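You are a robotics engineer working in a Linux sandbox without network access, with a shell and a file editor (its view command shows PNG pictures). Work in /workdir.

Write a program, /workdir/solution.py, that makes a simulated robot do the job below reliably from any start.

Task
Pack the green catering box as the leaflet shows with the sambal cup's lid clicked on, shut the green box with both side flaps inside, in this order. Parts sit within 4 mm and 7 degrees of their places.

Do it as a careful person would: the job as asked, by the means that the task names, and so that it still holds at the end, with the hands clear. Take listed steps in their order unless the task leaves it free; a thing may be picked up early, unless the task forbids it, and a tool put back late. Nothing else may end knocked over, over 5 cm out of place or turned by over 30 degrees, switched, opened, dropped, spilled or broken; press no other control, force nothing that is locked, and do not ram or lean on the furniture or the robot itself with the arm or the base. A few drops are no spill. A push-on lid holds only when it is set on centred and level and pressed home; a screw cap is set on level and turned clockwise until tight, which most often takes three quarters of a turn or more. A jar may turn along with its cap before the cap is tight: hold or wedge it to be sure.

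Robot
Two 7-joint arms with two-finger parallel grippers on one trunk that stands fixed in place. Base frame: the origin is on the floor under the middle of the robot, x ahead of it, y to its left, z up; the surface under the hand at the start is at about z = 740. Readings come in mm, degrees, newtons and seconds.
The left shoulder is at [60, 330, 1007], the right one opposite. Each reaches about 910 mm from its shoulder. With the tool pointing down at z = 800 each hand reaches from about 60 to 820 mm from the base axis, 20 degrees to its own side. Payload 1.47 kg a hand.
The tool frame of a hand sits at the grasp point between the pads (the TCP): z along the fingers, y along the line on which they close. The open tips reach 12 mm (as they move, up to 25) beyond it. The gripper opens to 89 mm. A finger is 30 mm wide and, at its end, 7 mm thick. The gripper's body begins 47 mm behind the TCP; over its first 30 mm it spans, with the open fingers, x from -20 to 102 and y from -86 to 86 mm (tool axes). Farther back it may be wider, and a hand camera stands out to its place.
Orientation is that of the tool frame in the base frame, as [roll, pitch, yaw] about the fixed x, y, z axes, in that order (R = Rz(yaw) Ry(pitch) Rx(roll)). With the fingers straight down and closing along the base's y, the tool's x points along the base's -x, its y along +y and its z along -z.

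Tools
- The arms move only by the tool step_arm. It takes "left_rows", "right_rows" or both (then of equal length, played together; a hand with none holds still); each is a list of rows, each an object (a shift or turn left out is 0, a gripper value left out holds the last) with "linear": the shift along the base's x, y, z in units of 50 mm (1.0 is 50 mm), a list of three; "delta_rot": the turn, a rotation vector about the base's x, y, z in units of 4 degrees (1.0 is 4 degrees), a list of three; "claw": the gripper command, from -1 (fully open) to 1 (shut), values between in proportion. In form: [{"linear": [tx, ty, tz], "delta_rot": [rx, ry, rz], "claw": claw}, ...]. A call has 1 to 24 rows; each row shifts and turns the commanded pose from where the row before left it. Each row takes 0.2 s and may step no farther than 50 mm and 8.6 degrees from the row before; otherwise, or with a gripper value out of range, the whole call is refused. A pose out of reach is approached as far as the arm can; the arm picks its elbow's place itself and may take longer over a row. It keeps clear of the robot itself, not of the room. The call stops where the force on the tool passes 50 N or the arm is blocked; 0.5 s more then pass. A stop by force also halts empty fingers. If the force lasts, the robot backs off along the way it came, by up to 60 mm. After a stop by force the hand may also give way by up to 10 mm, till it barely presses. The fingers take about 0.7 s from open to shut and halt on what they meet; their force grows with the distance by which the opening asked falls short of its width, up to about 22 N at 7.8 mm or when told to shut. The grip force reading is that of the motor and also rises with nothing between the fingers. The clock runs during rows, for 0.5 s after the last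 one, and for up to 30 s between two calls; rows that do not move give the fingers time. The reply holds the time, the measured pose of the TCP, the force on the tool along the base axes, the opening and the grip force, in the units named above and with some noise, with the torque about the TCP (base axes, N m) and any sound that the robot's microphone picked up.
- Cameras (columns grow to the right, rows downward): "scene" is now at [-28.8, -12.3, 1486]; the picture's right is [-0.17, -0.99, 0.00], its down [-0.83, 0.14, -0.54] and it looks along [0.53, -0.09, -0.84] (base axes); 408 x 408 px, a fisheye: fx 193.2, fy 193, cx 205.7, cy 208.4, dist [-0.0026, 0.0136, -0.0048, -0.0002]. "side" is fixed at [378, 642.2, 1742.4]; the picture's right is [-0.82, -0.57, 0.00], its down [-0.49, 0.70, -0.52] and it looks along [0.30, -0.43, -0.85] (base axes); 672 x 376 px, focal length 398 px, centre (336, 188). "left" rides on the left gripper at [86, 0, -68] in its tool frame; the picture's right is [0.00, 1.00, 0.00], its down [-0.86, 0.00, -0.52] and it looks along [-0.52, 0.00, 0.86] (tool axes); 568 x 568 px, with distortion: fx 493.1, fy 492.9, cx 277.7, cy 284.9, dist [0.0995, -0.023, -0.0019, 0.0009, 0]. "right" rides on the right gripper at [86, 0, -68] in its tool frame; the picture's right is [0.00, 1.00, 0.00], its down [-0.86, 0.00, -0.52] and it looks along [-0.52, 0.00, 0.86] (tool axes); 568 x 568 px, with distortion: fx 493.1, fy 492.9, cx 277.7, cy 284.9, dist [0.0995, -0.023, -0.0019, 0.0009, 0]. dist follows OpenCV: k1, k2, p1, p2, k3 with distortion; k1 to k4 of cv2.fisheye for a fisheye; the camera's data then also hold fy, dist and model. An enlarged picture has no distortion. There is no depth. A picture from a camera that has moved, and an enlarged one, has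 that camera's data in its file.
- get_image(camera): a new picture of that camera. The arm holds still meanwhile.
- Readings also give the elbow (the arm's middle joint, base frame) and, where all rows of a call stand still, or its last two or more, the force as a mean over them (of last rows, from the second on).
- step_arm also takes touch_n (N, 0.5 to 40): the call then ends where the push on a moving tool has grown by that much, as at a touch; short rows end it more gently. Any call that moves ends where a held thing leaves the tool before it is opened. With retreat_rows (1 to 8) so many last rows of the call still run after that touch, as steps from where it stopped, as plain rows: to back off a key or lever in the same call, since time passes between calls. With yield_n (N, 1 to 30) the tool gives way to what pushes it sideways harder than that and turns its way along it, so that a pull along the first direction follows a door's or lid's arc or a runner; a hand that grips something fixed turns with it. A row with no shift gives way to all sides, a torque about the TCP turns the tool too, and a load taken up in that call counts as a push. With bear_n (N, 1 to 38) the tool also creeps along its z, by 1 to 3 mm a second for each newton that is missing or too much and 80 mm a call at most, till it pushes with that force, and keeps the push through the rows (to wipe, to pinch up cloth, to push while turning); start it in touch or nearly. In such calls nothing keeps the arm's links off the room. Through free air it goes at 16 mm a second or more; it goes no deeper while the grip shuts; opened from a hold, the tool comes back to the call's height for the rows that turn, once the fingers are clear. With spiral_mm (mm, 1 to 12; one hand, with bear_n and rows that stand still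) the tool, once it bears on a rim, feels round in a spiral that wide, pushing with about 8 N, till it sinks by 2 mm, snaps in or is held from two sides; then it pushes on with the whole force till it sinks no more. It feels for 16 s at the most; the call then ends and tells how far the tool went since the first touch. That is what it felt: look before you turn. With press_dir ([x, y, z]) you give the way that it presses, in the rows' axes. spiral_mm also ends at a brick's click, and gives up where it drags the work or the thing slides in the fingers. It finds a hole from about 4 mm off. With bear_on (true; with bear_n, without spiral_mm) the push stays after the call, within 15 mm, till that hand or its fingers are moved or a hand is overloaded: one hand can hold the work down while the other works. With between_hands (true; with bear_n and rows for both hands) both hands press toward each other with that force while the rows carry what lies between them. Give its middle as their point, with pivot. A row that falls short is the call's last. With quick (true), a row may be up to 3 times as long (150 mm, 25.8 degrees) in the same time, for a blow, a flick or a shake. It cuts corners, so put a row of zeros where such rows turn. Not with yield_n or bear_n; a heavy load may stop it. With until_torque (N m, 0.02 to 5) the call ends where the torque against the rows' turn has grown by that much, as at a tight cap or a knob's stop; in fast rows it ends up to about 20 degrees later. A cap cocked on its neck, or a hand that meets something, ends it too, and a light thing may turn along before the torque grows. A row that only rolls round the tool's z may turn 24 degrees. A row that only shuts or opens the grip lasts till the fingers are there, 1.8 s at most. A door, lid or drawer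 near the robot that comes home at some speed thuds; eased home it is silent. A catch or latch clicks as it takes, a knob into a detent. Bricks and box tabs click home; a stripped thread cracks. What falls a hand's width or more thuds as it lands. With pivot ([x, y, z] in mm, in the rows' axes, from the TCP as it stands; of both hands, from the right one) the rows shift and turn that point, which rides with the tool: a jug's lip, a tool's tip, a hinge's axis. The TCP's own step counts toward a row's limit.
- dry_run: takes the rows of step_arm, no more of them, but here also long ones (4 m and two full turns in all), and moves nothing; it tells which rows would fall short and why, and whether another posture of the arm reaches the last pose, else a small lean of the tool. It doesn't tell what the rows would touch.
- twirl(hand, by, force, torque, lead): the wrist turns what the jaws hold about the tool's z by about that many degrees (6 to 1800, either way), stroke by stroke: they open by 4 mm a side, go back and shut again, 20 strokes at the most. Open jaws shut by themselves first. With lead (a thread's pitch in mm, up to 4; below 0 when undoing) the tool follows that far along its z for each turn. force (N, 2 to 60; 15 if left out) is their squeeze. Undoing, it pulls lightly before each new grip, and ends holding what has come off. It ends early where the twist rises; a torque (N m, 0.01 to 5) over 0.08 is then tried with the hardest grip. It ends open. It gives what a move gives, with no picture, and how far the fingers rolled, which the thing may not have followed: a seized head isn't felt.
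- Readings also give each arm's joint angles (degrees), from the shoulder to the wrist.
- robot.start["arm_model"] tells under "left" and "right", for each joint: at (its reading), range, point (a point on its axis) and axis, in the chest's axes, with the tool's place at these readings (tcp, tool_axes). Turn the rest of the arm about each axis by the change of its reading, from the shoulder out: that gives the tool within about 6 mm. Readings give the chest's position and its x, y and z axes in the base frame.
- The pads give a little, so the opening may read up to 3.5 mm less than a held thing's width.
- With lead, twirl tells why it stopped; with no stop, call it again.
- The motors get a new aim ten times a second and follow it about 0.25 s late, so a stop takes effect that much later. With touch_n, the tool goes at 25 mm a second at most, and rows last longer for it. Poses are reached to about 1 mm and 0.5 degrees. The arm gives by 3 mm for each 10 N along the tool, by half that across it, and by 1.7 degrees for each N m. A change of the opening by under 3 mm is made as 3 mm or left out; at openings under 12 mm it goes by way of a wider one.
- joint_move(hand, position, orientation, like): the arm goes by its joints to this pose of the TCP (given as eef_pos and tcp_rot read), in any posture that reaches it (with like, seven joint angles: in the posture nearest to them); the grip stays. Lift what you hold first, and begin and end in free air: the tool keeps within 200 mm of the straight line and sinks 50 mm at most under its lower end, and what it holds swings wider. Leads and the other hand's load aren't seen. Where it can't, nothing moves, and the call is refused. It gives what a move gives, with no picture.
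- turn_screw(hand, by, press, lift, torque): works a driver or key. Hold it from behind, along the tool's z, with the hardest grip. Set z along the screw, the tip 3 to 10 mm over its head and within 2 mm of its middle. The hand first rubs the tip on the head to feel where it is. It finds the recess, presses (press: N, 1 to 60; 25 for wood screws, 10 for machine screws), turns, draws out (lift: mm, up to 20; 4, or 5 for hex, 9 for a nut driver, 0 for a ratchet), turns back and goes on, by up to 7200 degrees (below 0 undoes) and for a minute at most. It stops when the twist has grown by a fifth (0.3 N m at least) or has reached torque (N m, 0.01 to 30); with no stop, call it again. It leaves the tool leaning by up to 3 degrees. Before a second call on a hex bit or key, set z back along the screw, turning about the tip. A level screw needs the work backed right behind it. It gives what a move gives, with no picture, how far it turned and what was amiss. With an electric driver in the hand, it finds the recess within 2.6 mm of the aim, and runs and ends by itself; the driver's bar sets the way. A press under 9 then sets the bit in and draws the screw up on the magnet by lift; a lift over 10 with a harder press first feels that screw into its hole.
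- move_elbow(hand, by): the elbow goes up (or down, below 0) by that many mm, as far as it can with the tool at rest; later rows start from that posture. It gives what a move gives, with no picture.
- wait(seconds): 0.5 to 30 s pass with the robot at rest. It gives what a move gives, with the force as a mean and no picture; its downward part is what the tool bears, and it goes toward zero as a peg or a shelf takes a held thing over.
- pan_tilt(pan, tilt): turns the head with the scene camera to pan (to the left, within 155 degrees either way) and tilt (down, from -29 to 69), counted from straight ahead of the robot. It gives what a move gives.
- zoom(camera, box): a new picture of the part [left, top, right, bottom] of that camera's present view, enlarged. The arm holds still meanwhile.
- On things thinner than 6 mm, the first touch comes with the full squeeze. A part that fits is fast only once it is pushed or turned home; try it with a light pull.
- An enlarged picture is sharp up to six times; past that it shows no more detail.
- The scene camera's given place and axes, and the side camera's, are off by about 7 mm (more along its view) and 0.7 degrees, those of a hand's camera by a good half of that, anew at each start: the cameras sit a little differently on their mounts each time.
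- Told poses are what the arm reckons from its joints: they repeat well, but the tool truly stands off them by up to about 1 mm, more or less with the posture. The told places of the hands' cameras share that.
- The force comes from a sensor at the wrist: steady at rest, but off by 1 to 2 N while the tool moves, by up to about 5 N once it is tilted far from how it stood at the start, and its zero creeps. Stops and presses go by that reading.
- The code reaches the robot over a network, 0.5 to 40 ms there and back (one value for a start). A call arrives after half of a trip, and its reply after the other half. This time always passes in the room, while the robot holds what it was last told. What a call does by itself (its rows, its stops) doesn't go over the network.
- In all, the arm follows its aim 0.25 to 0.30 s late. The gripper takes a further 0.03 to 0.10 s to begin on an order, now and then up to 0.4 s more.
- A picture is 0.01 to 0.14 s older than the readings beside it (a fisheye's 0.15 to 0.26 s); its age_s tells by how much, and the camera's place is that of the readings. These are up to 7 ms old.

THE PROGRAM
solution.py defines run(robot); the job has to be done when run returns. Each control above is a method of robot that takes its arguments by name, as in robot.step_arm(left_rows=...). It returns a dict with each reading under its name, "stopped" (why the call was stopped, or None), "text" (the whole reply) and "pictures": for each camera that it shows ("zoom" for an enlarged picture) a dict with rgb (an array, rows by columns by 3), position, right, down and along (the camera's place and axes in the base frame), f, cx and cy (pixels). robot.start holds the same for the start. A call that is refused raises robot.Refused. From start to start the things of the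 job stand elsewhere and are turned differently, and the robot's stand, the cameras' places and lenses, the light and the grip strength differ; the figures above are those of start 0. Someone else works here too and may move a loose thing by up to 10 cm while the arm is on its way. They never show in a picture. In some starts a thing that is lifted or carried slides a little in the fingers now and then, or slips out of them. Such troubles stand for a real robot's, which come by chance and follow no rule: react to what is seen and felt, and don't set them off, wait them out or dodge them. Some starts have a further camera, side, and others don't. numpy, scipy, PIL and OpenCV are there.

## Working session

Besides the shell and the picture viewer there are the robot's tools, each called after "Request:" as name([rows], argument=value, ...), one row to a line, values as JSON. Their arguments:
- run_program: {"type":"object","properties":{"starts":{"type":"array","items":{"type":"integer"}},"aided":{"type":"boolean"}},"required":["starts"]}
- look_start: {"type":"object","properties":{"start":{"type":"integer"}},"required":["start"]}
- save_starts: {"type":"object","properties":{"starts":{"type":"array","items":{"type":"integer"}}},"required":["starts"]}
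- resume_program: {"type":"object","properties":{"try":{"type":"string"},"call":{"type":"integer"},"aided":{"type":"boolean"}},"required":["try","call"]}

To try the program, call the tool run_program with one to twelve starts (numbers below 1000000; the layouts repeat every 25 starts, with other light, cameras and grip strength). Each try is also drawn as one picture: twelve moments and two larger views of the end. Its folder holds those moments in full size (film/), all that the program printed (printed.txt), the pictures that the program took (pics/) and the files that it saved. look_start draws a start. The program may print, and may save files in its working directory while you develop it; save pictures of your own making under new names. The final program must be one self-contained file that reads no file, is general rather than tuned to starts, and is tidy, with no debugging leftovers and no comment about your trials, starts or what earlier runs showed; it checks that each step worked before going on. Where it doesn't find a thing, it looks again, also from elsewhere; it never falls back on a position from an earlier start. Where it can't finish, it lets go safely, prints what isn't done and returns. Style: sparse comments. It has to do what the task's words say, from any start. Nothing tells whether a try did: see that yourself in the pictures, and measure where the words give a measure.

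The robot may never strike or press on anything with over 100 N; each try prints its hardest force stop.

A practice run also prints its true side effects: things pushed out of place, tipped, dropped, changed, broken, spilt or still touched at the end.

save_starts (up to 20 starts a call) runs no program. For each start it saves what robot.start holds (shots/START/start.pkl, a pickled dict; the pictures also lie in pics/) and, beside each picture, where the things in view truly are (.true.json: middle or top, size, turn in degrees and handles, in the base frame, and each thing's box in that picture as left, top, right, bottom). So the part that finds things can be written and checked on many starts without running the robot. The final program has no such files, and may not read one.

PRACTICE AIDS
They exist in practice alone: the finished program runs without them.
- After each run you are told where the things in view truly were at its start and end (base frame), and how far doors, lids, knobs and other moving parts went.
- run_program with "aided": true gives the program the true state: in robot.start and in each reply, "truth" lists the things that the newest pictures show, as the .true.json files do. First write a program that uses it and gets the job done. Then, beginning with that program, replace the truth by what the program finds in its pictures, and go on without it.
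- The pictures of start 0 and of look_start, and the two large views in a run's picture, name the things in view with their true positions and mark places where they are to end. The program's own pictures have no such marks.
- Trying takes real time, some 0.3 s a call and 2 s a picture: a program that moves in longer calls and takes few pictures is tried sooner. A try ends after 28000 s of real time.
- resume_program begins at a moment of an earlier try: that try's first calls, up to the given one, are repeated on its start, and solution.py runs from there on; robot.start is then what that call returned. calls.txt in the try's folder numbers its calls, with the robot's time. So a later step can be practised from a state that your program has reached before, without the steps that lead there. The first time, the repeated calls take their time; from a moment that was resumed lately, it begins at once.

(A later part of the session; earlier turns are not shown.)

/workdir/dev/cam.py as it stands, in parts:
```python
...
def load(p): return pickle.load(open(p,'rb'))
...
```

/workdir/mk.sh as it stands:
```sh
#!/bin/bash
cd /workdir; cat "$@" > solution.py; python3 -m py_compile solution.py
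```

View /workdir/t.png

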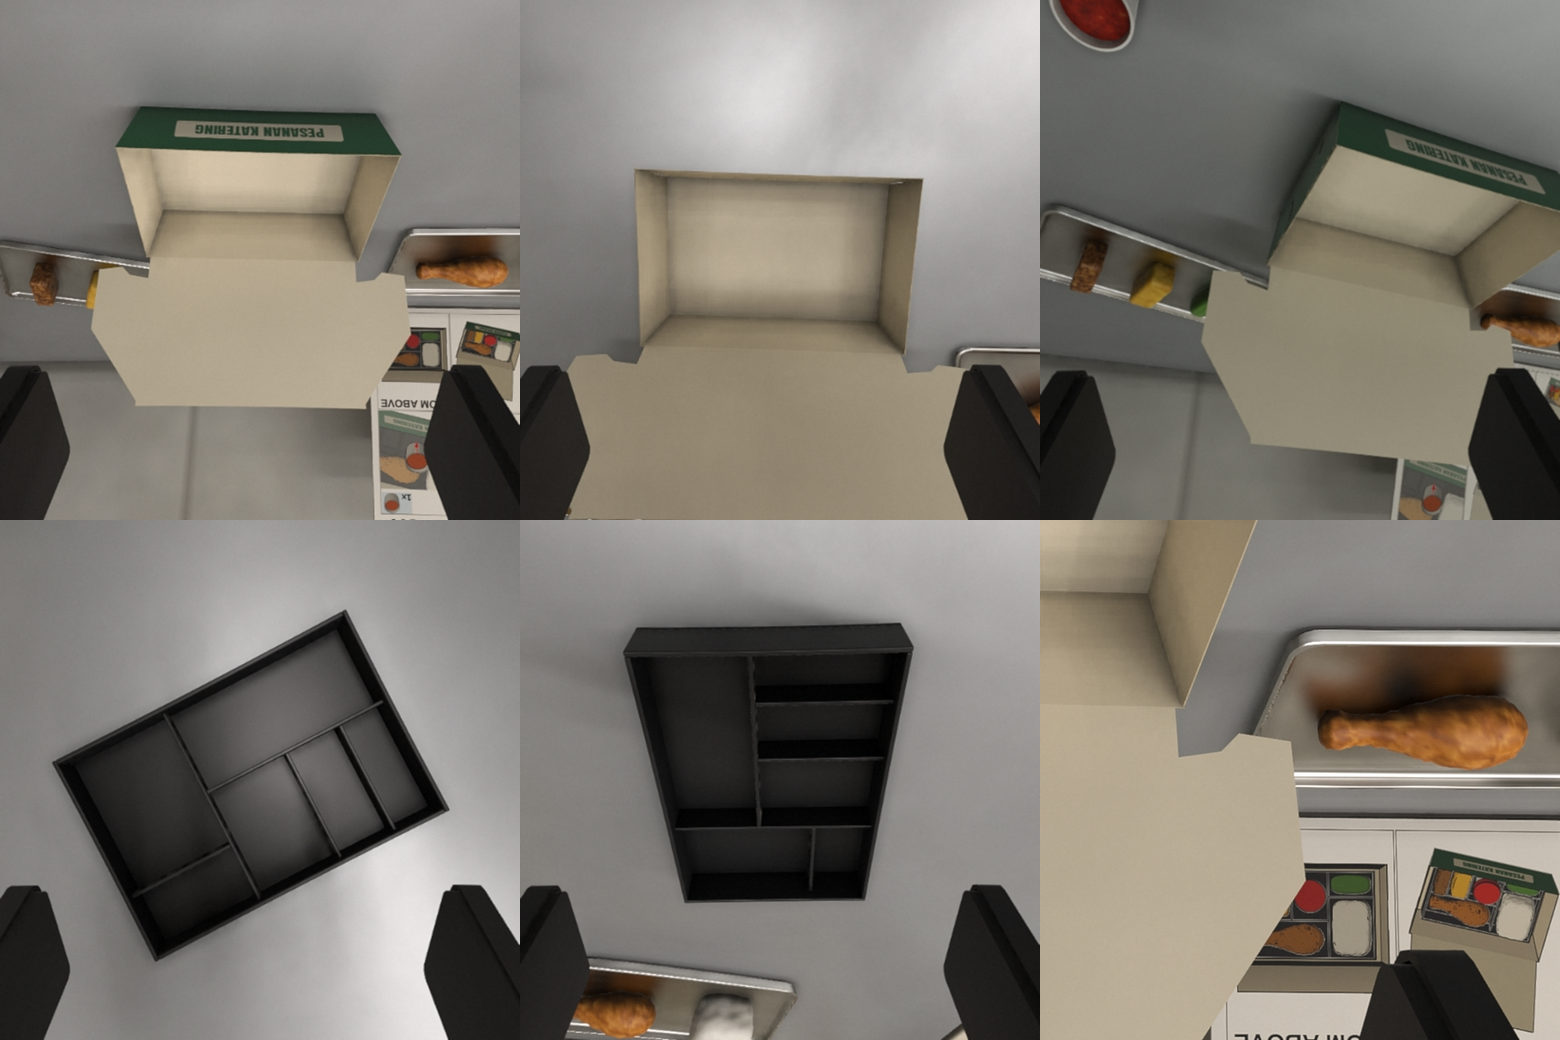

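```bash
cd /workdir && grep -n "def run" -A22 runs/014_start7/solution.py | cut -c1-260 | head -24; mkdir -p src data && cat > src/a_geom.py <<'E'
"""Packs the green catering box as its leaflet shows, and shuts it. Units: mm, degrees, newtons."""
import itertools

import cv2
import numpy as np
from scipy.spatial.transform import Rotation

TABLE = 740.0
OPEN = 88.9


class Trouble(Exception):
    """A step did not go as it should."""


# ---------------------------------------------------------------- geometry

def shift(x=0.0, y=0.0, z=0.0):
    pose = np.eye(4)
    pose[:3, 3] = x, y, z
    return pose


def spin(vector):
    pose = np.eye(4)
    pose[:3, :3] = Rotation.from_rotvec(vector, degrees=True).as_matrix()
    return pose


def rx(angle):
    return spin([angle, 0, 0])


def ry(angle):
    return spin([0, angle, 0])


def rz(angle):
    return spin([0, 0, angle])


def inv(pose):
    return np.linalg.inv(pose)


def apply(pose, points):
    return np.asarray(points, float) @ pose[:3, :3].T + pose[:3, 3]


def norm(v):
    return np.linalg.norm(v, axis=-1)


def unit(v):
    return v / np.maximum(norm(v)[..., None], 1e-9)


def wrap(angle):
    return (angle + 180) % 360 - 180


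def bearing(v):
    return np.degrees(np.arctan2(v[..., 1], v[..., 0]))


def yaw_of(pose):
    return bearing(pose[:3, 0])


def turn_between(a, b):
    return Rotation.from_matrix(b[..., :3, :3] @ np.swapaxes(a[..., :3, :3], -1, -2)).as_rotvec(degrees=True)


def downward(heading, lean=0.0):
    """Fingers down and camera toward heading, the wrist leaning back from it."""
    return rz(heading) @ ry(-lean) @ rx(180)


def block(xs, ys, zs, pose=np.eye(4)):
    """An oriented block, as its middle's pose and its half sizes."""
    span = np.array([xs, ys, zs], float)
    return pose @ shift(*span.mean(1)), np.abs(span[:, 1] - span[:, 0]) / 2


def carried(pose, blocks):
    return [(pose @ middle, half) for middle, half in blocks]


def within(blocks, points):
    """The points in each block's frame, and the half sizes."""
    back = inv(np.array([middle for middle, _ in blocks]))
    return points @ back[:, :3, :3].transpose(0, 2, 1) + back[:, None, :3, 3], np.array([h for _, h in blocks])[:, None]


def gaps(blocks, points):
    """Signed distance from each point to the nearest block."""
    if not blocks:
        return np.full(len(points), 1e3)
    local, half = within(blocks, points)
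    over = np.abs(local) - half
    return (norm(np.maximum(over, 0)) + np.minimum(over.max(-1), 0)).min(0)


def skin(blocks, step):
    """Points spread over the blocks' faces."""
    points = []
    for middle, half in blocks:
        grid = np.stack(np.meshgrid(*[np.linspace(-1, 1, int(2 * h / step) + 2) for h in half]), -1).reshape(-1, 3)
        points.append(apply(middle, grid[np.abs(grid).max(1) == 1] * half))
    return np.vstack(points)


def hidden(blocks, points, eye):
    """Which points are covered by the blocks, seen from eye."""
    if not blocks:
        return np.zeros(len(points), bool)
    local, half = within(blocks, np.vstack([eye, points]))
    start = local[:, :1]
    ray = local[:, 1:] - start + 1e-9
    a, b = (-half - start) / ray, (half - start) / ray
    enter, leave = np.minimum(a, b).max(-1), np.maximum(a, b).min(-1)
    return ((enter < leave) & (leave > 0) & (enter < 1 - 3 / norm(points - eye))).any(0)


# ---------------------------------------------------------------- the gripper, in its tool frame

MOUNT = shift(86, 0, -68) @ ry(-31.2) @ rz(90)


def tip(width):
    """How far the finger tips reach beyond the TCP."""
    return np.sqrt(55 ** 2 - (width / 2 - 9) ** 2) - 29.9


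def finger_blocks(width):
    y, z = width / 2, tip(width)
    knuckle = np.interp(width, [0, 27, OPEN], [50, 64, 86])
    parts = []
    for s in (1, -1):
        parts += [block((-15.5, 15.5), (s * y, s * (y + 6.5)), (z - 40, z)),
                  block((-9, 9), (s * (y + 6), s * (y + 14)), (z - 42, z - 10)),
                  block((-11, 11), (s * (y + 2), s * (y + 17.5)), (z - 54, z - 40)),
                  block((-11, 11), (s * (y + 2), s * (y + 17.5 + knuckle) / 2), (-45, z - 52)),
                  block((-11, 11), (0, s * knuckle), (-85, np.interp(width, [0, OPEN], [-36, -45])))]
    return parts


BODY = [block((-28, 28), (-52, 52), (-85, -47)), block((-38, 38), (-52, 52), (-155, -85)),
        block((-58, -30), (-16, 16), (-120, -82)), block((30, 111), (-22, 22), (-102, -62)),
        block((-48, 48), (-48, 48), (-290, -155))]


def hand_points(width):
    fingers = finger_blocks(width)
    return np.vstack([skin(fingers[:2] + fingers[5:7], 8), skin(fingers[2:5] + fingers[7:], 18), skin(BODY, 28)])
E
cat > src/b_arm.py <<'E'


# ---------------------------------------------------------------- the arms

class Arm:
    def __init__(self, rig, name):
        self.rig, self.name = rig, name
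        self.side = 1 if name == 'left' else -1
        model, chest = rig.state['arm_model'][name], np.array(rig.state['chest position'])
        self.zero, self.limits = np.array(model['at']), np.array(model['range'])
        self.pivots, self.axes = np.array(model['point']) + chest, unit(np.array(model['axis']))
        self.tool = shift(*(model['tcp'] + chest))
        self.tool[:3, :3] = np.array(model['tool_axes']).T
        self.mount = np.eye(4)
        self.balance = np.ones(3)
        self.load = None

    def read(self, key):
        return np.array(self.rig.state[f'{self.name}_{key}'], float)

    @property
    def pose(self):
        pose = shift(*self.read('eef_pos'))
        pose[:3, :3] = Rotation.from_euler('xyz', self.read('tcp_rot'), degrees=True).as_matrix()
        return pose

    @property
    def width(self):
        return float(self.read('grip_width'))

    def azimuth(self, point):
        return bearing(np.asarray(point)[..., :2] - self.pivots[0, :2])

    def twist(self, pose):
        """The camera's heading, counted from the way the arm points."""
        return wrap(bearing(pose[..., :3, 1]) + 90 - self.azimuth(pose[..., :3, 3]))

    def forward(self, joints):
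        turn, offset = np.eye(3)[None], np.zeros((len(joints), 3))
        points, axes = [], []
        for angle, pivot, axis in zip((joints - self.zero).T, self.pivots, self.axes):
            points.append(turn @ pivot + offset)
            axes.append(np.broadcast_to(turn @ axis, offset.shape))
            turn = turn @ Rotation.from_rotvec(np.outer(angle, axis), degrees=True).as_matrix()
            offset = points[-1] - turn @ pivot
        return turn @ self.tool[:3, 3] + offset, turn @ self.tool[:3, :3], np.stack(points, 1), np.stack(axes, 1)

    def solve(self, poses):
        """Joint angles with the elbow up, and whether each pose is within easy reach."""
        poses = np.asarray(poses).reshape(-1, 4, 4)
        joints = np.tile([0.0, 10, 0, 100, 0, 70, 0], (len(poses), 1))
        joints[:, 0], joints[:, 6] = -self.side * self.azimuth(poses[:, :3, 3]), self.side * self.twist(poses)
        for _ in range(18):
            place, turn, points, axes = self.forward(joints)
            error = np.hstack([poses[:, :3, 3] - place, 250 * np.radians(turn_between(turn, poses))])
            jac = np.concatenate([np.cross(axes, place[:, None] - points), 250 * axes], -1)
            jac[:, 2] = 0
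            step = np.linalg.solve(jac.transpose(0, 2, 1) @ jac + 100 * np.eye(6), error[..., None])
            step = np.degrees(jac @ step)[..., 0]
            joints += step * np.minimum(1, 25 / (np.abs(step).max(1, keepdims=True) + 1e-9))
            joints[:, 3] = np.maximum(joints[:, 3], 30)
        free = ((joints > self.limits[:, 0] + 9) & (joints < self.limits[:, 1] - 9)).all(1)
        return joints, free & (norm(error) < 1) & (joints[:, 5] > 12)

    def glide(self, a, b, share):
        """Poses between a and b that keep the wrist off its stop."""
        heading = [self.twist(p) + self.azimuth(p[:3, 3]) for p in (a, b)]
        first = rz(-heading[0]) @ a
        tilt = turn_between(first, rz(-heading[1]) @ b)
        poses = np.array([rz(heading[0] + s * (heading[1] - heading[0])) @ spin(s * tilt) @ first for s in share])
        poses[:, :3, 3] = a[:3, 3] + np.outer(share, b[:3, 3] - a[:3, 3])
        return poses

    def path(self, stops, step=40.0, turn=8.0):
        """One pose a row, from the first stop through the others."""
        poses = [stops[0]]
        for a, b in zip(stops, stops[1:]):
            probe = self.glide(a, b, np.linspace(0, 1, 5))
            angle = norm(turn_between(probe[:-1], probe[1:])).max() * 4
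            rows = max(1, int(np.ceil(max(norm(b[:3, 3] - a[:3, 3]) / step, angle / turn))))
            poses.extend(self.glide(a, b, np.arange(1, rows + 1) / rows))
        return np.array(poses)

    def move(self, *stops, step=40.0, turn=8.0, **options):
        return self.rig.play({self: self.path([self.pose, *stops], step, turn)}, **options)

    def grip(self, width):
        return self.rig.call('step_arm', **{f'{self.name}_rows': [{'claw': float(np.clip(1 - 2 * width / OPEN, -1, 1))}]})

    def straighten(self):
        """Brings a strayed elbow back up, in free air."""
        pose = self.pose
        joints, fine = self.solve(pose)
        if fine[0] and np.abs(self.read('joint angles') - joints[0]).max() > 25:
            angles = Rotation.from_matrix(pose[:3, :3]).as_euler('xyz', degrees=True)
            self.rig.call('joint_move', hand=self.name, position=pose[:3, 3].tolist(), orientation=angles.tolist(),
                          like=joints[0].tolist())


class Rig:
    def __init__(self, robot):
        self.robot, self.state = robot, dict(robot.start)
        self.arms = self.left, self.right = Arm(self, 'left'), Arm(self, 'right')

    def call(self, tool, **arguments):
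        try:
            reply = getattr(self.robot, tool)(**arguments)
        except self.robot.Refused as refusal:
            raise Trouble(f'{tool} was refused: {refusal}')
        self.state.update(reply)
        return reply

    def play(self, paths, **options):
        """Runs the arms' paths together; returns why they stopped early, if they did."""
        count = max(len(poses) for poses in paths.values()) - 1
        rows = {}
        for arm, poses in paths.items():
            steps = zip(np.diff(poses[:, :3, 3], axis=0) / 50, turn_between(poses[:-1], poses[1:]) / 4)
            rows[f'{arm.name}_rows'] = [{'linear': s.tolist(), 'delta_rot': t.tolist()} for s, t in steps]
            rows[f'{arm.name}_rows'] += [{}] * (count + 1 - len(poses))
        for first in range(0, count, 24):
            reply = self.call('step_arm', **{key: some[first:first + 24] for key, some in rows.items()}, **options)
            if reply['stopped']:
                return reply['stopped']
        return None


def viewpoint(target, distance, heading, slant=0.0):
    """The tool pose whose camera faces target: from straight above, or slanted toward heading."""
    turn = downward(heading, 31.2 + slant)
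    return shift(*target) @ turn @ MOUNT @ shift(z=-distance) @ inv(MOUNT) @ shift(*-MOUNT[:3, 3]) @ shift(*(-0 * MOUNT[:3, 3]))
E
python3 - <<'E'
exec(open('/workdir/src/a_geom.py').read()+open('/workdir/src/b_arm.py').read())
np.set_printoptions(precision=3,suppress=True)
print(MOUNT)
T=viewpoint([500,0,740],300,0); print(T@MOUNT)
import pickle
for n in ['box1','box2','liner1','dish3']:
    p,s=pickle.load(open(f'/workdir/runs/008_start7/{n}.pkl','rb'))
    for h in ('left','right'):
        T=shift(*s[h+'_eef_pos']); T[:3,:3]=Rotation.from_euler('xyz',s[h+'_tcp_rot'],degrees=True).as_matrix()
        C=shift(*p['position']); C[:3,:3]=np.array([p['right'],p['down'],p['along']]).T
        E=inv(T@MOUNT)@C
        if norm(E[:3,3])<20: print(n,h,E[:3,3],turn_between(np.eye(4),E))
E
```

```text
148:def run(robot):
149-    b=B(robot); X=Bx(b); park(b,'right')
150-    R=X.R@ry(-11)@down(-90)
151-    pick(b,'left',X.W([-101.5,-10,35]),R,24,0,[0],60); rel(b,'green catering box')
152-    X2=Bx(b); X2.c=np.array([460,0,740.]); X2.R=rz(-90)
153-    place(b,'left',X2.W([-101.5,-10,35]),X2.R@ry(-11)@down(-90),0,14,60); b.by('left',[0,0,100]); 
154-    c,y,t=th(b,'divided liner'); X=Bx(b)
155-    pick(b,'left',c+rz(y)@[0,8.2,-6],rz(y)@down(180),16,0,[0]); rel(b,'divided liner'); b.by('left',[0,0,80])
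156-    place(b,'left',X.W([0,8.2,6]),X.R@down(180),0,12); b.by('left',[0,0,80]); park(b,'left'); rel(b,'divided liner')
157-    c,y,t=th(b,'paper rice parcel'); X=Bx(b)
158-    pick(b,'left',c+[0,0,4],rz(y)@down(90),70,54,[58,55,52,49,0]); b.snap('left','h_rice'); b.by('left',[0,0,100])
159-    place(b,'left',X.W([-55.8,17.7,28]),X.R@down(-90),54,58); b.by('left',[0,0,80]); park(b,'left'); rel(b,'paper rice parcel')
160-    c,y,t=th(b,'fried drumstick'); X=Bx(b); G=rx(22)@down(180)
161-    pick(b,'left',c+rz(y)@[-24,0,0]+rz(y)@G[:,2]*7,rz(y)@G,60,40,[46,43,40,37,0]); b.snap('left','h_drum'); rel(b,'fried drumstick'); b.by('left',[0,0,100])
162-    place(b,'left',X.W([30.9-24,33.5,25])+X.R@G[:,2]*7,X.R@G,40,46); b.by('left',[0,0,80]); park(b,'left'); rel(b,'fried drumstick')
163-    c,y,t=th(b,'sambal cup'); X=Bx(b)
164-    pick(b,'right',c+[0,0,3],down(90),60,40,[44,41,38,35,0]); b.snap('right','h_cup')
165-    place(b,'right',X.W([0.4,-24.5,20]),X.R@down(180),40,46); park(b,'right'); rel(b,'sambal cup')
166-    c,y,t=th(b,'sambal cup lid'); c2=th(b,'sambal cup')[0]
167-    pick(b,'right',c+[0,0,-3],down(90),60,45,[49,46,43,0]); b.snap('right','h_cap')
168-    place(b,'right',c2+[0,0,15-8+2],X.R@down(180),45,51,touch=5); park(b,'right'); rel(b,'sambal cup lid')
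169-    b.grip('right',0); R=X.R@down(180); jm(b,'right',tcp(c2+[0,0,80],R,0),R); b.mv('right',tcp(c2+[0,0,28],R,0),R)
170-    for f in (3,5,5,5,5):
[[  0.     -0.855  -0.518  86.   ]
 [  1.      0.      0.      0.   ]
 [  0.     -0.518   0.855 -68.   ]
 [  0.      0.      0.      1.   ]]
[[   0.   -1.   -0.  500.]
 [  -1.   -0.   -0.    0.]
 [   0.   -0.   -1. 1040.]
 [   0.    0.    0.    1.]]
box1 left [ 0.119 -0.816 -0.272] [0.002 0.025 0.128]
box2 left [ 0.439 -0.871 -0.416] [0.072 0.031 0.109]
liner1 left [ 0.539 -0.353 -0.386] [-0.038 -0.024  0.015]
dish3 right [-0.314 -0.515  1.587] [0.101 0.091 0.093]
```

```bash
cd /workdir && python3 - <<'E'
exec(open('/workdir/src/a_geom.py').read()+open('/workdir/src/b_arm.py').read())
np.set_printoptions(precision=3,suppress=True)
import pickle
for n in range(8):
    s=pickle.load(open(f'/workdir/shots/{n}/start.pkl','rb'))
    for h in ('left','right'):
        p=s['pictures'][h]
        T=shift(*s[h+'_eef_pos']); T[:3,:3]=Rotation.from_euler('xyz',s[h+'_tcp_rot'],degrees=True).as_matrix()
        C=shift(*p['position']); C[:3,:3]=np.array([p['right'],p['down'],p['along']]).T
        E=inv(T@MOUNT)@C
        print(n,h,E[:3,3],turn_between(np.eye(4),E),p['f'],p['cx'],p['cy'],p['dist'])
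E
```

```text
0 left [-0.6   -0.067 -0.275] [ 0.002 -0.027  0.132] 493.1 277.7 284.9 [ 0.1   -0.023 -0.002  0.001  0.   ]
0 right [ 0.653 -2.197  0.54 ] [ 0.038 -0.083  0.143] 493.1 277.7 284.9 [ 0.1   -0.023 -0.002  0.001  0.   ]
1 left [ 0.332 -0.162 -0.275] [ 0.161  0.062 -0.022] 493.1 277.7 284.9 [ 0.1   -0.023 -0.002  0.001  0.   ]
1 right [-1.5   -1.223  1.247] [ 0.169  0.034 -0.053] 493.1 277.7 284.9 [ 0.1   -0.023 -0.002  0.001  0.   ]
2 left [ 0.719 -0.205 -0.24 ] [ 0.115 -0.068 -0.059] 493.1 277.7 284.9 [ 0.1   -0.023 -0.002  0.001  0.   ]
2 right [-1.3   -0.841  1.419] [ 0.156 -0.001 -0.062] 493.1 277.7 284.9 [ 0.1   -0.023 -0.002  0.001  0.   ]
3 left [ 0.131 -0.033 -0.137] [ 0.111  0.016 -0.022] 493.1 277.7 284.9 [ 0.1   -0.023 -0.002  0.001  0.   ]
3 right [-0.884 -1.312  0.783] [0.028 0.04  0.06 ] 493.1 277.7 284.9 [ 0.1   -0.023 -0.002  0.001  0.   ]
4 left [-0.348 -0.804 -0.604] [0.044 0.005 0.08 ] 493.1 277.7 284.9 [ 0.1   -0.023 -0.002  0.001  0.   ]
4 right [ 1.4   -1.052  1.351] [0.002 0.051 0.082] 493.1 277.7 284.9 [ 0.1   -0.023 -0.002  0.001  0.   ]
5 left [ 0.619 -0.572 -0.636] [ 0.159 -0.021 -0.104] 493.1 277.7 284.9 [ 0.1   -0.023 -0.002  0.001  0.   ]
5 right [-0.651 -0.609  1.969] [ 0.149 -0.085 -0.096] 493.1 277.7 284.9 [ 0.1   -0.023 -0.002  0.001  0.   ]
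6 left [ 0.35  -0.119 -0.189] [0.09  0.013 0.002] 493.1 277.7 284.9 [ 0.1   -0.023 -0.002  0.001  0.   ]
6 right [-0.6   -0.698  1.214] [0.128 0.008 0.08 ] 493.1 277.7 284.9 [ 0.1   -0.023 -0.002  0.001  0.   ]
7 left [ 0.37  -0.599 -0.362] [0.079 0.005 0.12 ] 493.1 277.7 284.9 [ 0.1   -0.023 -0.002  0.001  0.   ]
7 right [-0.184 -0.178  1.645] [0.051 0.01  0.114] 493.1 277.7 284.9 [ 0.1   -0.023 -0.002  0.001  0.   ]
```

```bash
cd /workdir && python3 - <<'E'
s=open('src/b_arm.py').read()
i=s.index('def viewpoint')
s=s[:i]+'''def viewpoint(target, distance, heading, slant=0.0):
    """The tool pose whose camera faces target: from straight above, or slanted toward heading."""
    return shift(*target) @ rz(heading) @ ry(-slant) @ rz(-90) @ rx(180) @ shift(z=-distance) @ inv(MOUNT)
'''
s=s.replace('''    def straighten(self):
        """Brings a strayed elbow back up, in free air."""
        pose = self.pose
        joints, fine = self.solve(pose)
        if fine[0] and np.abs(self.read('joint angles') - joints[0]).max() > 25:
            angles = Rotation.from_matrix(pose[:3, :3]).as_euler('xyz', degrees=True)
            self.rig.call('joint_move', hand=self.name, position=pose[:3, 3].tolist(), orientation=angles.tolist(),
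                          like=joints[0].tolist())
''','''    def swing(self, pose):
        """Goes to a pose in free air by the joints, ending with the elbow up."""
        angles = Rotation.from_matrix(pose[:3, :3]).as_euler('xyz', degrees=True)
        self.rig.call('joint_move', hand=self.name, position=pose[:3, 3].tolist(), orientation=angles.tolist(),
                      like=self.solve(pose)[0][0].tolist())
''')
open('src/b_arm.py','w').write(s)
E
cat > dev/collect.py <<'E'


def run(robot):
    import pickle
    rig = Rig(robot); L, R = rig.arms
    shots = []; T = {}
    def note(tr):
        for t in tr or []:
            n = t['name']
            if n == 'shallow steel dish': n += str(int(t['size'][0]))
            T[n] = t
    note(robot.start.get('truth'))
    def snap(arm, tag):
        r = rig.call('get_image', camera=arm.name); note(r.get('truth'))
        shots.append(dict(tag=tag, hand=arm.name, pic=r['pictures'][arm.name], width=arm.width, pose=arm.pose, truth=dict(T), q=arm.read('joint angles')))
    def go(arm, *poses):
        ok = arm.solve(poses[-1])[1][0]
        if not ok: print('unreachable', arm.name, poses[-1][:3, 3]); return False
        s = arm.move(*poses, step=48)
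        if s: print(arm.name, s[:100])
        return True
    def park(arm): return shift(330, arm.side * 400, 1080) @ downward(0, 10)
    for a in rig.arms: a.swing(viewpoint([420, a.side * 250, TABLE], 500, 0))
    for a in rig.arms: snap(a, 'survey0')
    rig.play({a: a.path([a.pose, viewpoint([690, a.side * 260, TABLE], 480, 0, 5)], 48) for a in rig.arms})
    for a in rig.arms: snap(a, 'survey1')
    rig.play({L: L.path([L.pose, viewpoint([450, 0, TABLE], 500, -30)], 48), R: R.path([R.pose, park(R)], 48)})
    snap(L, 'survey2')
    c = T['green catering box']['centre']; az = L.azimuth(c); c = [c[0], c[1], TABLE + 60]
    for k, (h, sl) in enumerate([(-75, -15), (75, -15)]):
        go(L, viewpoint(c, 380, az + h, sl)) and snap(L, f'cal{k}')
    def top(arm, n, D=330):
        c = T[n]['centre']; c = [c[0], c[1], TABLE + 15]
        for sl in (0, 10, 20):
            P = viewpoint(c, D, arm.azimuth(c), sl)
            if arm.solve(P)[1][0]: break
        go(arm, P) and snap(arm, n)
    top(L, 'paper rice parcel'); top(L, 'fried drumstick')
    if T['divided liner']['centre'][1] > 0: top(L, 'divided liner', 350)
    rig.play({R: R.path([R.pose, viewpoint([720, 0, TABLE], 480, 25, 5)], 48), L: L.path([L.pose, park(L)], 48)})
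    snap(R, 'survey3')
    c = T['green catering box']['centre']; az = R.azimuth(c); c = [c[0], c[1], TABLE + 60]
    for k, (h, sl) in enumerate([(75, -15), (-75, -15)]):
        go(R, viewpoint(c, 380, az + h, sl)) and snap(R, f'cal{k}')
    for n in ('sambal cup', 'sambal cup lid', 'fried tofu'): top(R, n)
    if T['divided liner']['centre'][1] <= 0: top(R, 'divided liner', 350)
    start = {k: v for k, v in robot.start.items() if k != 'pictures'}
    start['pictures'] = {h: robot.start['pictures'][h] for h in ('left', 'right')}
    pickle.dump(dict(shots=shots, truth=T, start=start), open('data.pkl', 'wb'))
    print('time', rig.state['time'], len(shots))
E
./mk.sh src/a_geom.py src/b_arm.py dev/collect.py
```

```text
(no output)
```

Request:
run_program(starts=[1,4,14], aided=true)

```text
start 1: the program ran to its end; ended at 45 s after 31 calls; force stops 0; side effects: none; picture: runs/016_start1/film.png
truly, at the start (base frame, mm): green catering box middle [616.0, 5.0, 769.0], turned 97.0 degrees; divided liner middle [415.0, 288.0, 753.0], turned -171.0 degrees; paper rice parcel middle [703.0, 417.0, 764.0], turned -83.0 degrees; baby cucumber middle [684.0, -200.0, 756.0], turned -32.0 degrees; fried drumstick middle [717.0, 308.0, 760.0], turned -75.0 degrees; sambal cup middle [772.0, 139.0, 755.0], turned 128.0 degrees; fried tofu middle [659.0, -260.0, 758.0], turned -117.0 degrees; fried tempeh middle [635.0, -319.0, 760.0], turned -108.0 degrees; sambal cup lid middle [509.0, -171.0, 745.0], turned -100.0 degrees; lid side flap middle [548.0, -128.0, 856.0], turned to -0.0 degrees (shut 101.0, open 0.0); box lid middle [530.0, -7.0, 865.0], turned to -8.1 degrees (shut 97.0, open 0.0); lid side flap middle [516.0, 116.0, 856.0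], turned to -0.0 degrees (shut 101.0, open 0.0); shallow steel dish middle [659.0, -260.0, 746.0], turned -112.0 degrees; shallow steel dish middle [711.0, 353.0, 746.0], turned -83.0 degrees
truly, at the end (base frame, mm): green catering box middle [616.0, 5.0, 769.0], turned 97.0 degrees; divided liner middle [415.0, 288.0, 753.0], turned -171.0 degrees; paper rice parcel middle [703.0, 417.0, 764.0], turned -83.0 degrees; baby cucumber middle [684.0, -200.0, 756.0], turned -32.0 degrees; fried drumstick middle [717.0, 308.0, 760.0], turned -75.0 degrees; sambal cup middle [772.0, 139.0, 755.0], turned 128.0 degrees; fried tofu middle [659.0, -260.0, 758.0], turned -117.0 degrees; fried tempeh middle [635.0, -319.0, 760.0], turned -108.0 degrees; sambal cup lid middle [509.0, -171.0, 745.0], turned -100.0 degrees; lid side flap middle [548.0, -128.0, 856.0], turned to -0.0 degrees (shut 101.0, open 0.0); shallow steel dish middle [659.0, -260.0, 746.0], turned -112.0 degrees; box lid middle [530.0, -7.0, 865.0], turned to -8.1 degrees (shut 97.0, open 0.0); sweet soy bottle middle [921.0, -350.0, 829.0], turned -90.0 degrees; lid side flap middle [516.0, 116.0, 856.0], turned to -0.0 degrees (shut 101.0, open 0.0)
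truly, parts that move: lid side flap turns from 101 (shut) to 0 (open) degrees: -0 at the start, -0 to -0 on the way, -0 at the end; box lid turns from 97 (shut) to 0 (open) degrees: -8.1 at the start, -8.1 to -8.1 on the way, -8.1 at the end; lid side flap turns from 101 (shut) to 0 (open) degrees: -0 at the start, -0 to -0 on the way, -0 at the end
time 44.6 16

start 4: the program ran to its end; ended at 45 s after 31 calls; force stops 0; side effects: none; picture: runs/016_start4/film.png
truly, at the start (base frame, mm): green catering box middle [490.0, -71.0, 769.0], turned -44.0 degrees; divided liner middle [809.0, -7.0, 753.0], turned 105.0 degrees; paper rice parcel middle [576.0, 343.0, 764.0], turned -66.0 degrees; baby cucumber middle [775.0, -210.0, 756.0], turned -15.0 degrees; fried drumstick middle [620.0, 242.0, 760.0], turned -58.0 degrees; sambal cup middle [660.0, 23.0, 755.0], turned -137.0 degrees; fried tofu middle [770.0, -274.0, 758.0], turned -100.0 degrees; fried tempeh middle [764.0, -337.0, 760.0], turned -91.0 degrees; sambal cup lid middle [648.0, -335.0, 745.0], turned -144.0 degrees; lid side flap middle [461.0, 76.0, 856.0], turned to -0.0 degrees (shut 101.0, open 0.0); box lid middle [550.0, -9.0, 865.0], turned to -8.1 degrees (shut 97.0, open 0.0); lid side flap middle [637.0, -96.0, 856.0], turned to -0.0 degrees (shut 101.0, open 0.0)
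truly, at the end (base frame, mm): green catering box middle [490.0, -71.0, 769.0], turned -44.0 degrees; divided liner middle [809.0, -7.0, 753.0], turned 105.0 degrees; paper rice parcel middle [576.0, 343.0, 764.0], turned -66.0 degrees; baby cucumber middle [775.0, -210.0, 756.0], turned -15.0 degrees; fried drumstick middle [620.0, 242.0, 760.0], turned -58.0 degrees; sambal cup middle [660.0, 23.0, 755.0], turned -137.0 degrees; fried tofu middle [770.0, -274.0, 758.0], turned -100.0 degrees; fried tempeh middle [764.0, -337.0, 760.0], turned -91.0 degrees; sambal cup lid middle [648.0, -335.0, 745.0], turned -144.0 degrees; lid side flap middle [637.0, -96.0, 856.0], turned to -0.0 degrees (shut 101.0, open 0.0); box lid middle [550.0, -9.0, 865.0], turned to -8.1 degrees (shut 97.0, open 0.0); lid side flap middle [461.0, 76.0, 856.0], turned to -0.0 degrees (shut 101.0, open 0.0); shallow steel dish middle [770.0, -274.0, 746.0], turned -95.0 degrees; shallow steel dish middle [602.0, 283.0, 746.0], turned -66.0 degrees; leaflet middle [910.0, 361.0, 873.0], turned -93.0 degrees; sweet soy bottle middle [921.0, -400.0, 829.0], turned -90.0 degrees
truly, parts that move: lid side flap turns from 101 (shut) to 0 (open) degrees: -0 at the start, -0 to -0 on the way, -0 at the end; box lid turns from 97 (shut) to 0 (open) degrees: -8.1 at the start, -8.1 to -8.1 on the way, -8.1 at the end; lid side flap turns from 101 (shut) to 0 (open) degrees: -0 at the start, -0 to -0 on the way, -0 at the end; lid side flap turns from 101 (shut) to 0 (open) degrees: -0 at the start, -0 to -0 on the way, -0 at the end
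time 45.0 16

start 14: the program ran to its end; ended at 38 s after 27 calls; force stops 0; side effects: none; picture: runs/016_start14/film.png
truly, at the start (base frame, mm): green catering box middle [585.0, -90.0, 769.0], turned 122.0 degrees; divided liner middle [439.0, 261.0, 753.0], turned -87.0 degrees; paper rice parcel middle [707.0, 258.0, 764.0], turned -92.0 degrees; baby cucumber middle [870.0, -221.0, 756.0], turned -42.0 degrees; fried drumstick middle [703.0, 148.0, 760.0], turned -84.0 degrees; sambal cup middle [606.0, -360.0, 755.0], turned 69.0 degrees; fried tofu middle [835.0, -276.0, 758.0], turned -127.0 degrees; fried tempeh middle [802.0, -330.0, 760.0], turned -118.0 degrees; sambal cup lid middle [431.0, -312.0, 745.0], turned 150.0 degrees; lid side flap middle [449.0, -30.0, 856.0], turned to -0.0 degrees (shut 101.0, open 0.0); box lid middle [512.0, -136.0, 865.0], turned to -8.1 degrees (shut 97.0, open 0.0); lid side flap middle [578.0, -239.0, 856.0], turned to -0.0 degrees (shut 101.0, open 0.0); shallow steel dish middle [705.0, 193.0, 746.0], turned -92.0 degrees
truly, at the end (base frame, mm): green catering box middle [585.0, -90.0, 769.0], turned 122.0 degrees; divided liner middle [439.0, 261.0, 753.0], turned -87.0 degrees; paper rice parcel middle [707.0, 258.0, 764.0], turned -92.0 degrees; baby cucumber middle [870.0, -221.0, 756.0], turned -42.0 degrees; fried drumstick middle [703.0, 148.0, 760.0], turned -84.0 degrees; sambal cup middle [606.0, -360.0, 755.0], turned 69.0 degrees; fried tofu middle [835.0, -276.0, 758.0], turned -127.0 degrees; fried tempeh middle [802.0, -330.0, 760.0], turned -118.0 degrees; sambal cup lid middle [431.0, -312.0, 745.0], turned 150.0 degrees; shallow steel dish middle [835.0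, -276.0, 746.0], turned -122.0 degrees; lid side flap middle [578.0, -239.0, 856.0], turned to -0.0 degrees (shut 101.0, open 0.0); sweet soy bottle middle [921.0, -500.0, 829.0], turned -90.0 degrees; box lid middle [512.0, -136.0, 865.0], turned to -8.1 degrees (shut 97.0, open 0.0); lid side flap middle [449.0, -30.0, 856.0], turned to -0.0 degrees (shut 101.0, open 0.0)
truly, parts that move: lid side flap turns from 101 (shut) to 0 (open) degrees: -0 at the start, -0 to -0 on the way, -0 at the end; box lid turns from 97 (shut) to 0 (open) degrees: -8.1 at the start, -8.1 to -8.1 on the way, -8.1 at the end; lid side flap turns from 101 (shut) to 0 (open) degrees: -0 at the start, -0 to -0 on the way, -0 at the end
unreachable left [ 571.04935936 -121.81296707 1077.75860824]
unreachable left [ 612.98809273  -69.42448267 1077.75860824]
time 38.4 14
```

```bash
ls /workdir/runs
```

```text
003_start0
004_start0
005_start7
006_start7
007_start7
008_start7
009_start7
010_start7
011_start10
012_start3
013_start3
014_start7
015_start7
016_start1
016_start14
016_start4
```

```bash
cd /workdir && cat > dev/dv.py <<'E'
import pickle,glob,numpy as np,cv2
np.set_printoptions(precision=1, suppress=True, linewidth=200)
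def data(s): return pickle.load(open(sorted(glob.glob(f'/workdir/runs/*_start{s}/data.pkl'))[-1],'rb'))
def save(ims,cols,size=None,path='/workdir/t.png'):
    if size: ims=[cv2.resize(i,(size,round(size*i.shape[0]/i.shape[1])),interpolation=cv2.INTER_AREA if size<i.shape[1] else cv2.INTER_CUBIC) for i in ims]
    h=max(i.shape[0] for i in ims); w=max(i.shape[1] for i in ims); rows=(len(ims)+cols-1)//cols
    M=np.zeros((h*rows,w*cols,3),np.uint8)
    for k,i in enumerate(ims):
        if i.ndim==2: i=np.dstack([i]*3)
        M[k//cols*h:k//cols*h+i.shape[0],k%cols*w:k%cols*w+i.shape[1]]=np.clip(i,0,255)
    cv2.imwrite(path,M[...,::-1])
SHORT={'green catering box':'box','divided liner':'liner','paper rice parcel':'rice','fried drumstick':'drumstick','sambal cup':'cup','sambal cup lid':'cap','fried tofu':'tofu','fried tempeh':'tempeh','baby cucumber':'cucumber'}
E
python3 - <<'E'
import sys; sys.path.insert(0,'/workdir/dev')
from dv import *
d=data(4); print([(s['tag'],s['hand'][0]) for s in d['shots']]); print(d['truth']['leaflet'],d['truth']['sweet soy bottle'])
save([s['pic']['rgb'] for s in d['shots']],4,390)
E
```

```text
[('survey0', 'l'), ('survey0', 'r'), ('survey1', 'l'), ('survey1', 'r'), ('survey2', 'l'), ('cal0', 'l'), ('cal1', 'l'), ('paper rice parcel', 'l'), ('fried drumstick', 'l'), ('survey3', 'r'), ('cal0', 'r'), ('cal1', 'r'), ('sambal cup', 'r'), ('sambal cup lid', 'r'), ('fried tofu', 'r'), ('divided liner', 'r')]
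{'name': 'leaflet', 'centre': [910.0, 361.0, 873.0], 'size': [420.0, 193.0, 265.0], 'yaw': -93.0, 'tilt': 0, 'foot_top_z': [740.0, 1005.0]} {'name': 'sweet soy bottle', 'centre': [921.0, -400.0, 829.0], 'size': [54.0, 54.0, 178.0], 'yaw': -90.0, 'tilt': 0, 'foot_top_z': [740.0, 918.0]}
```

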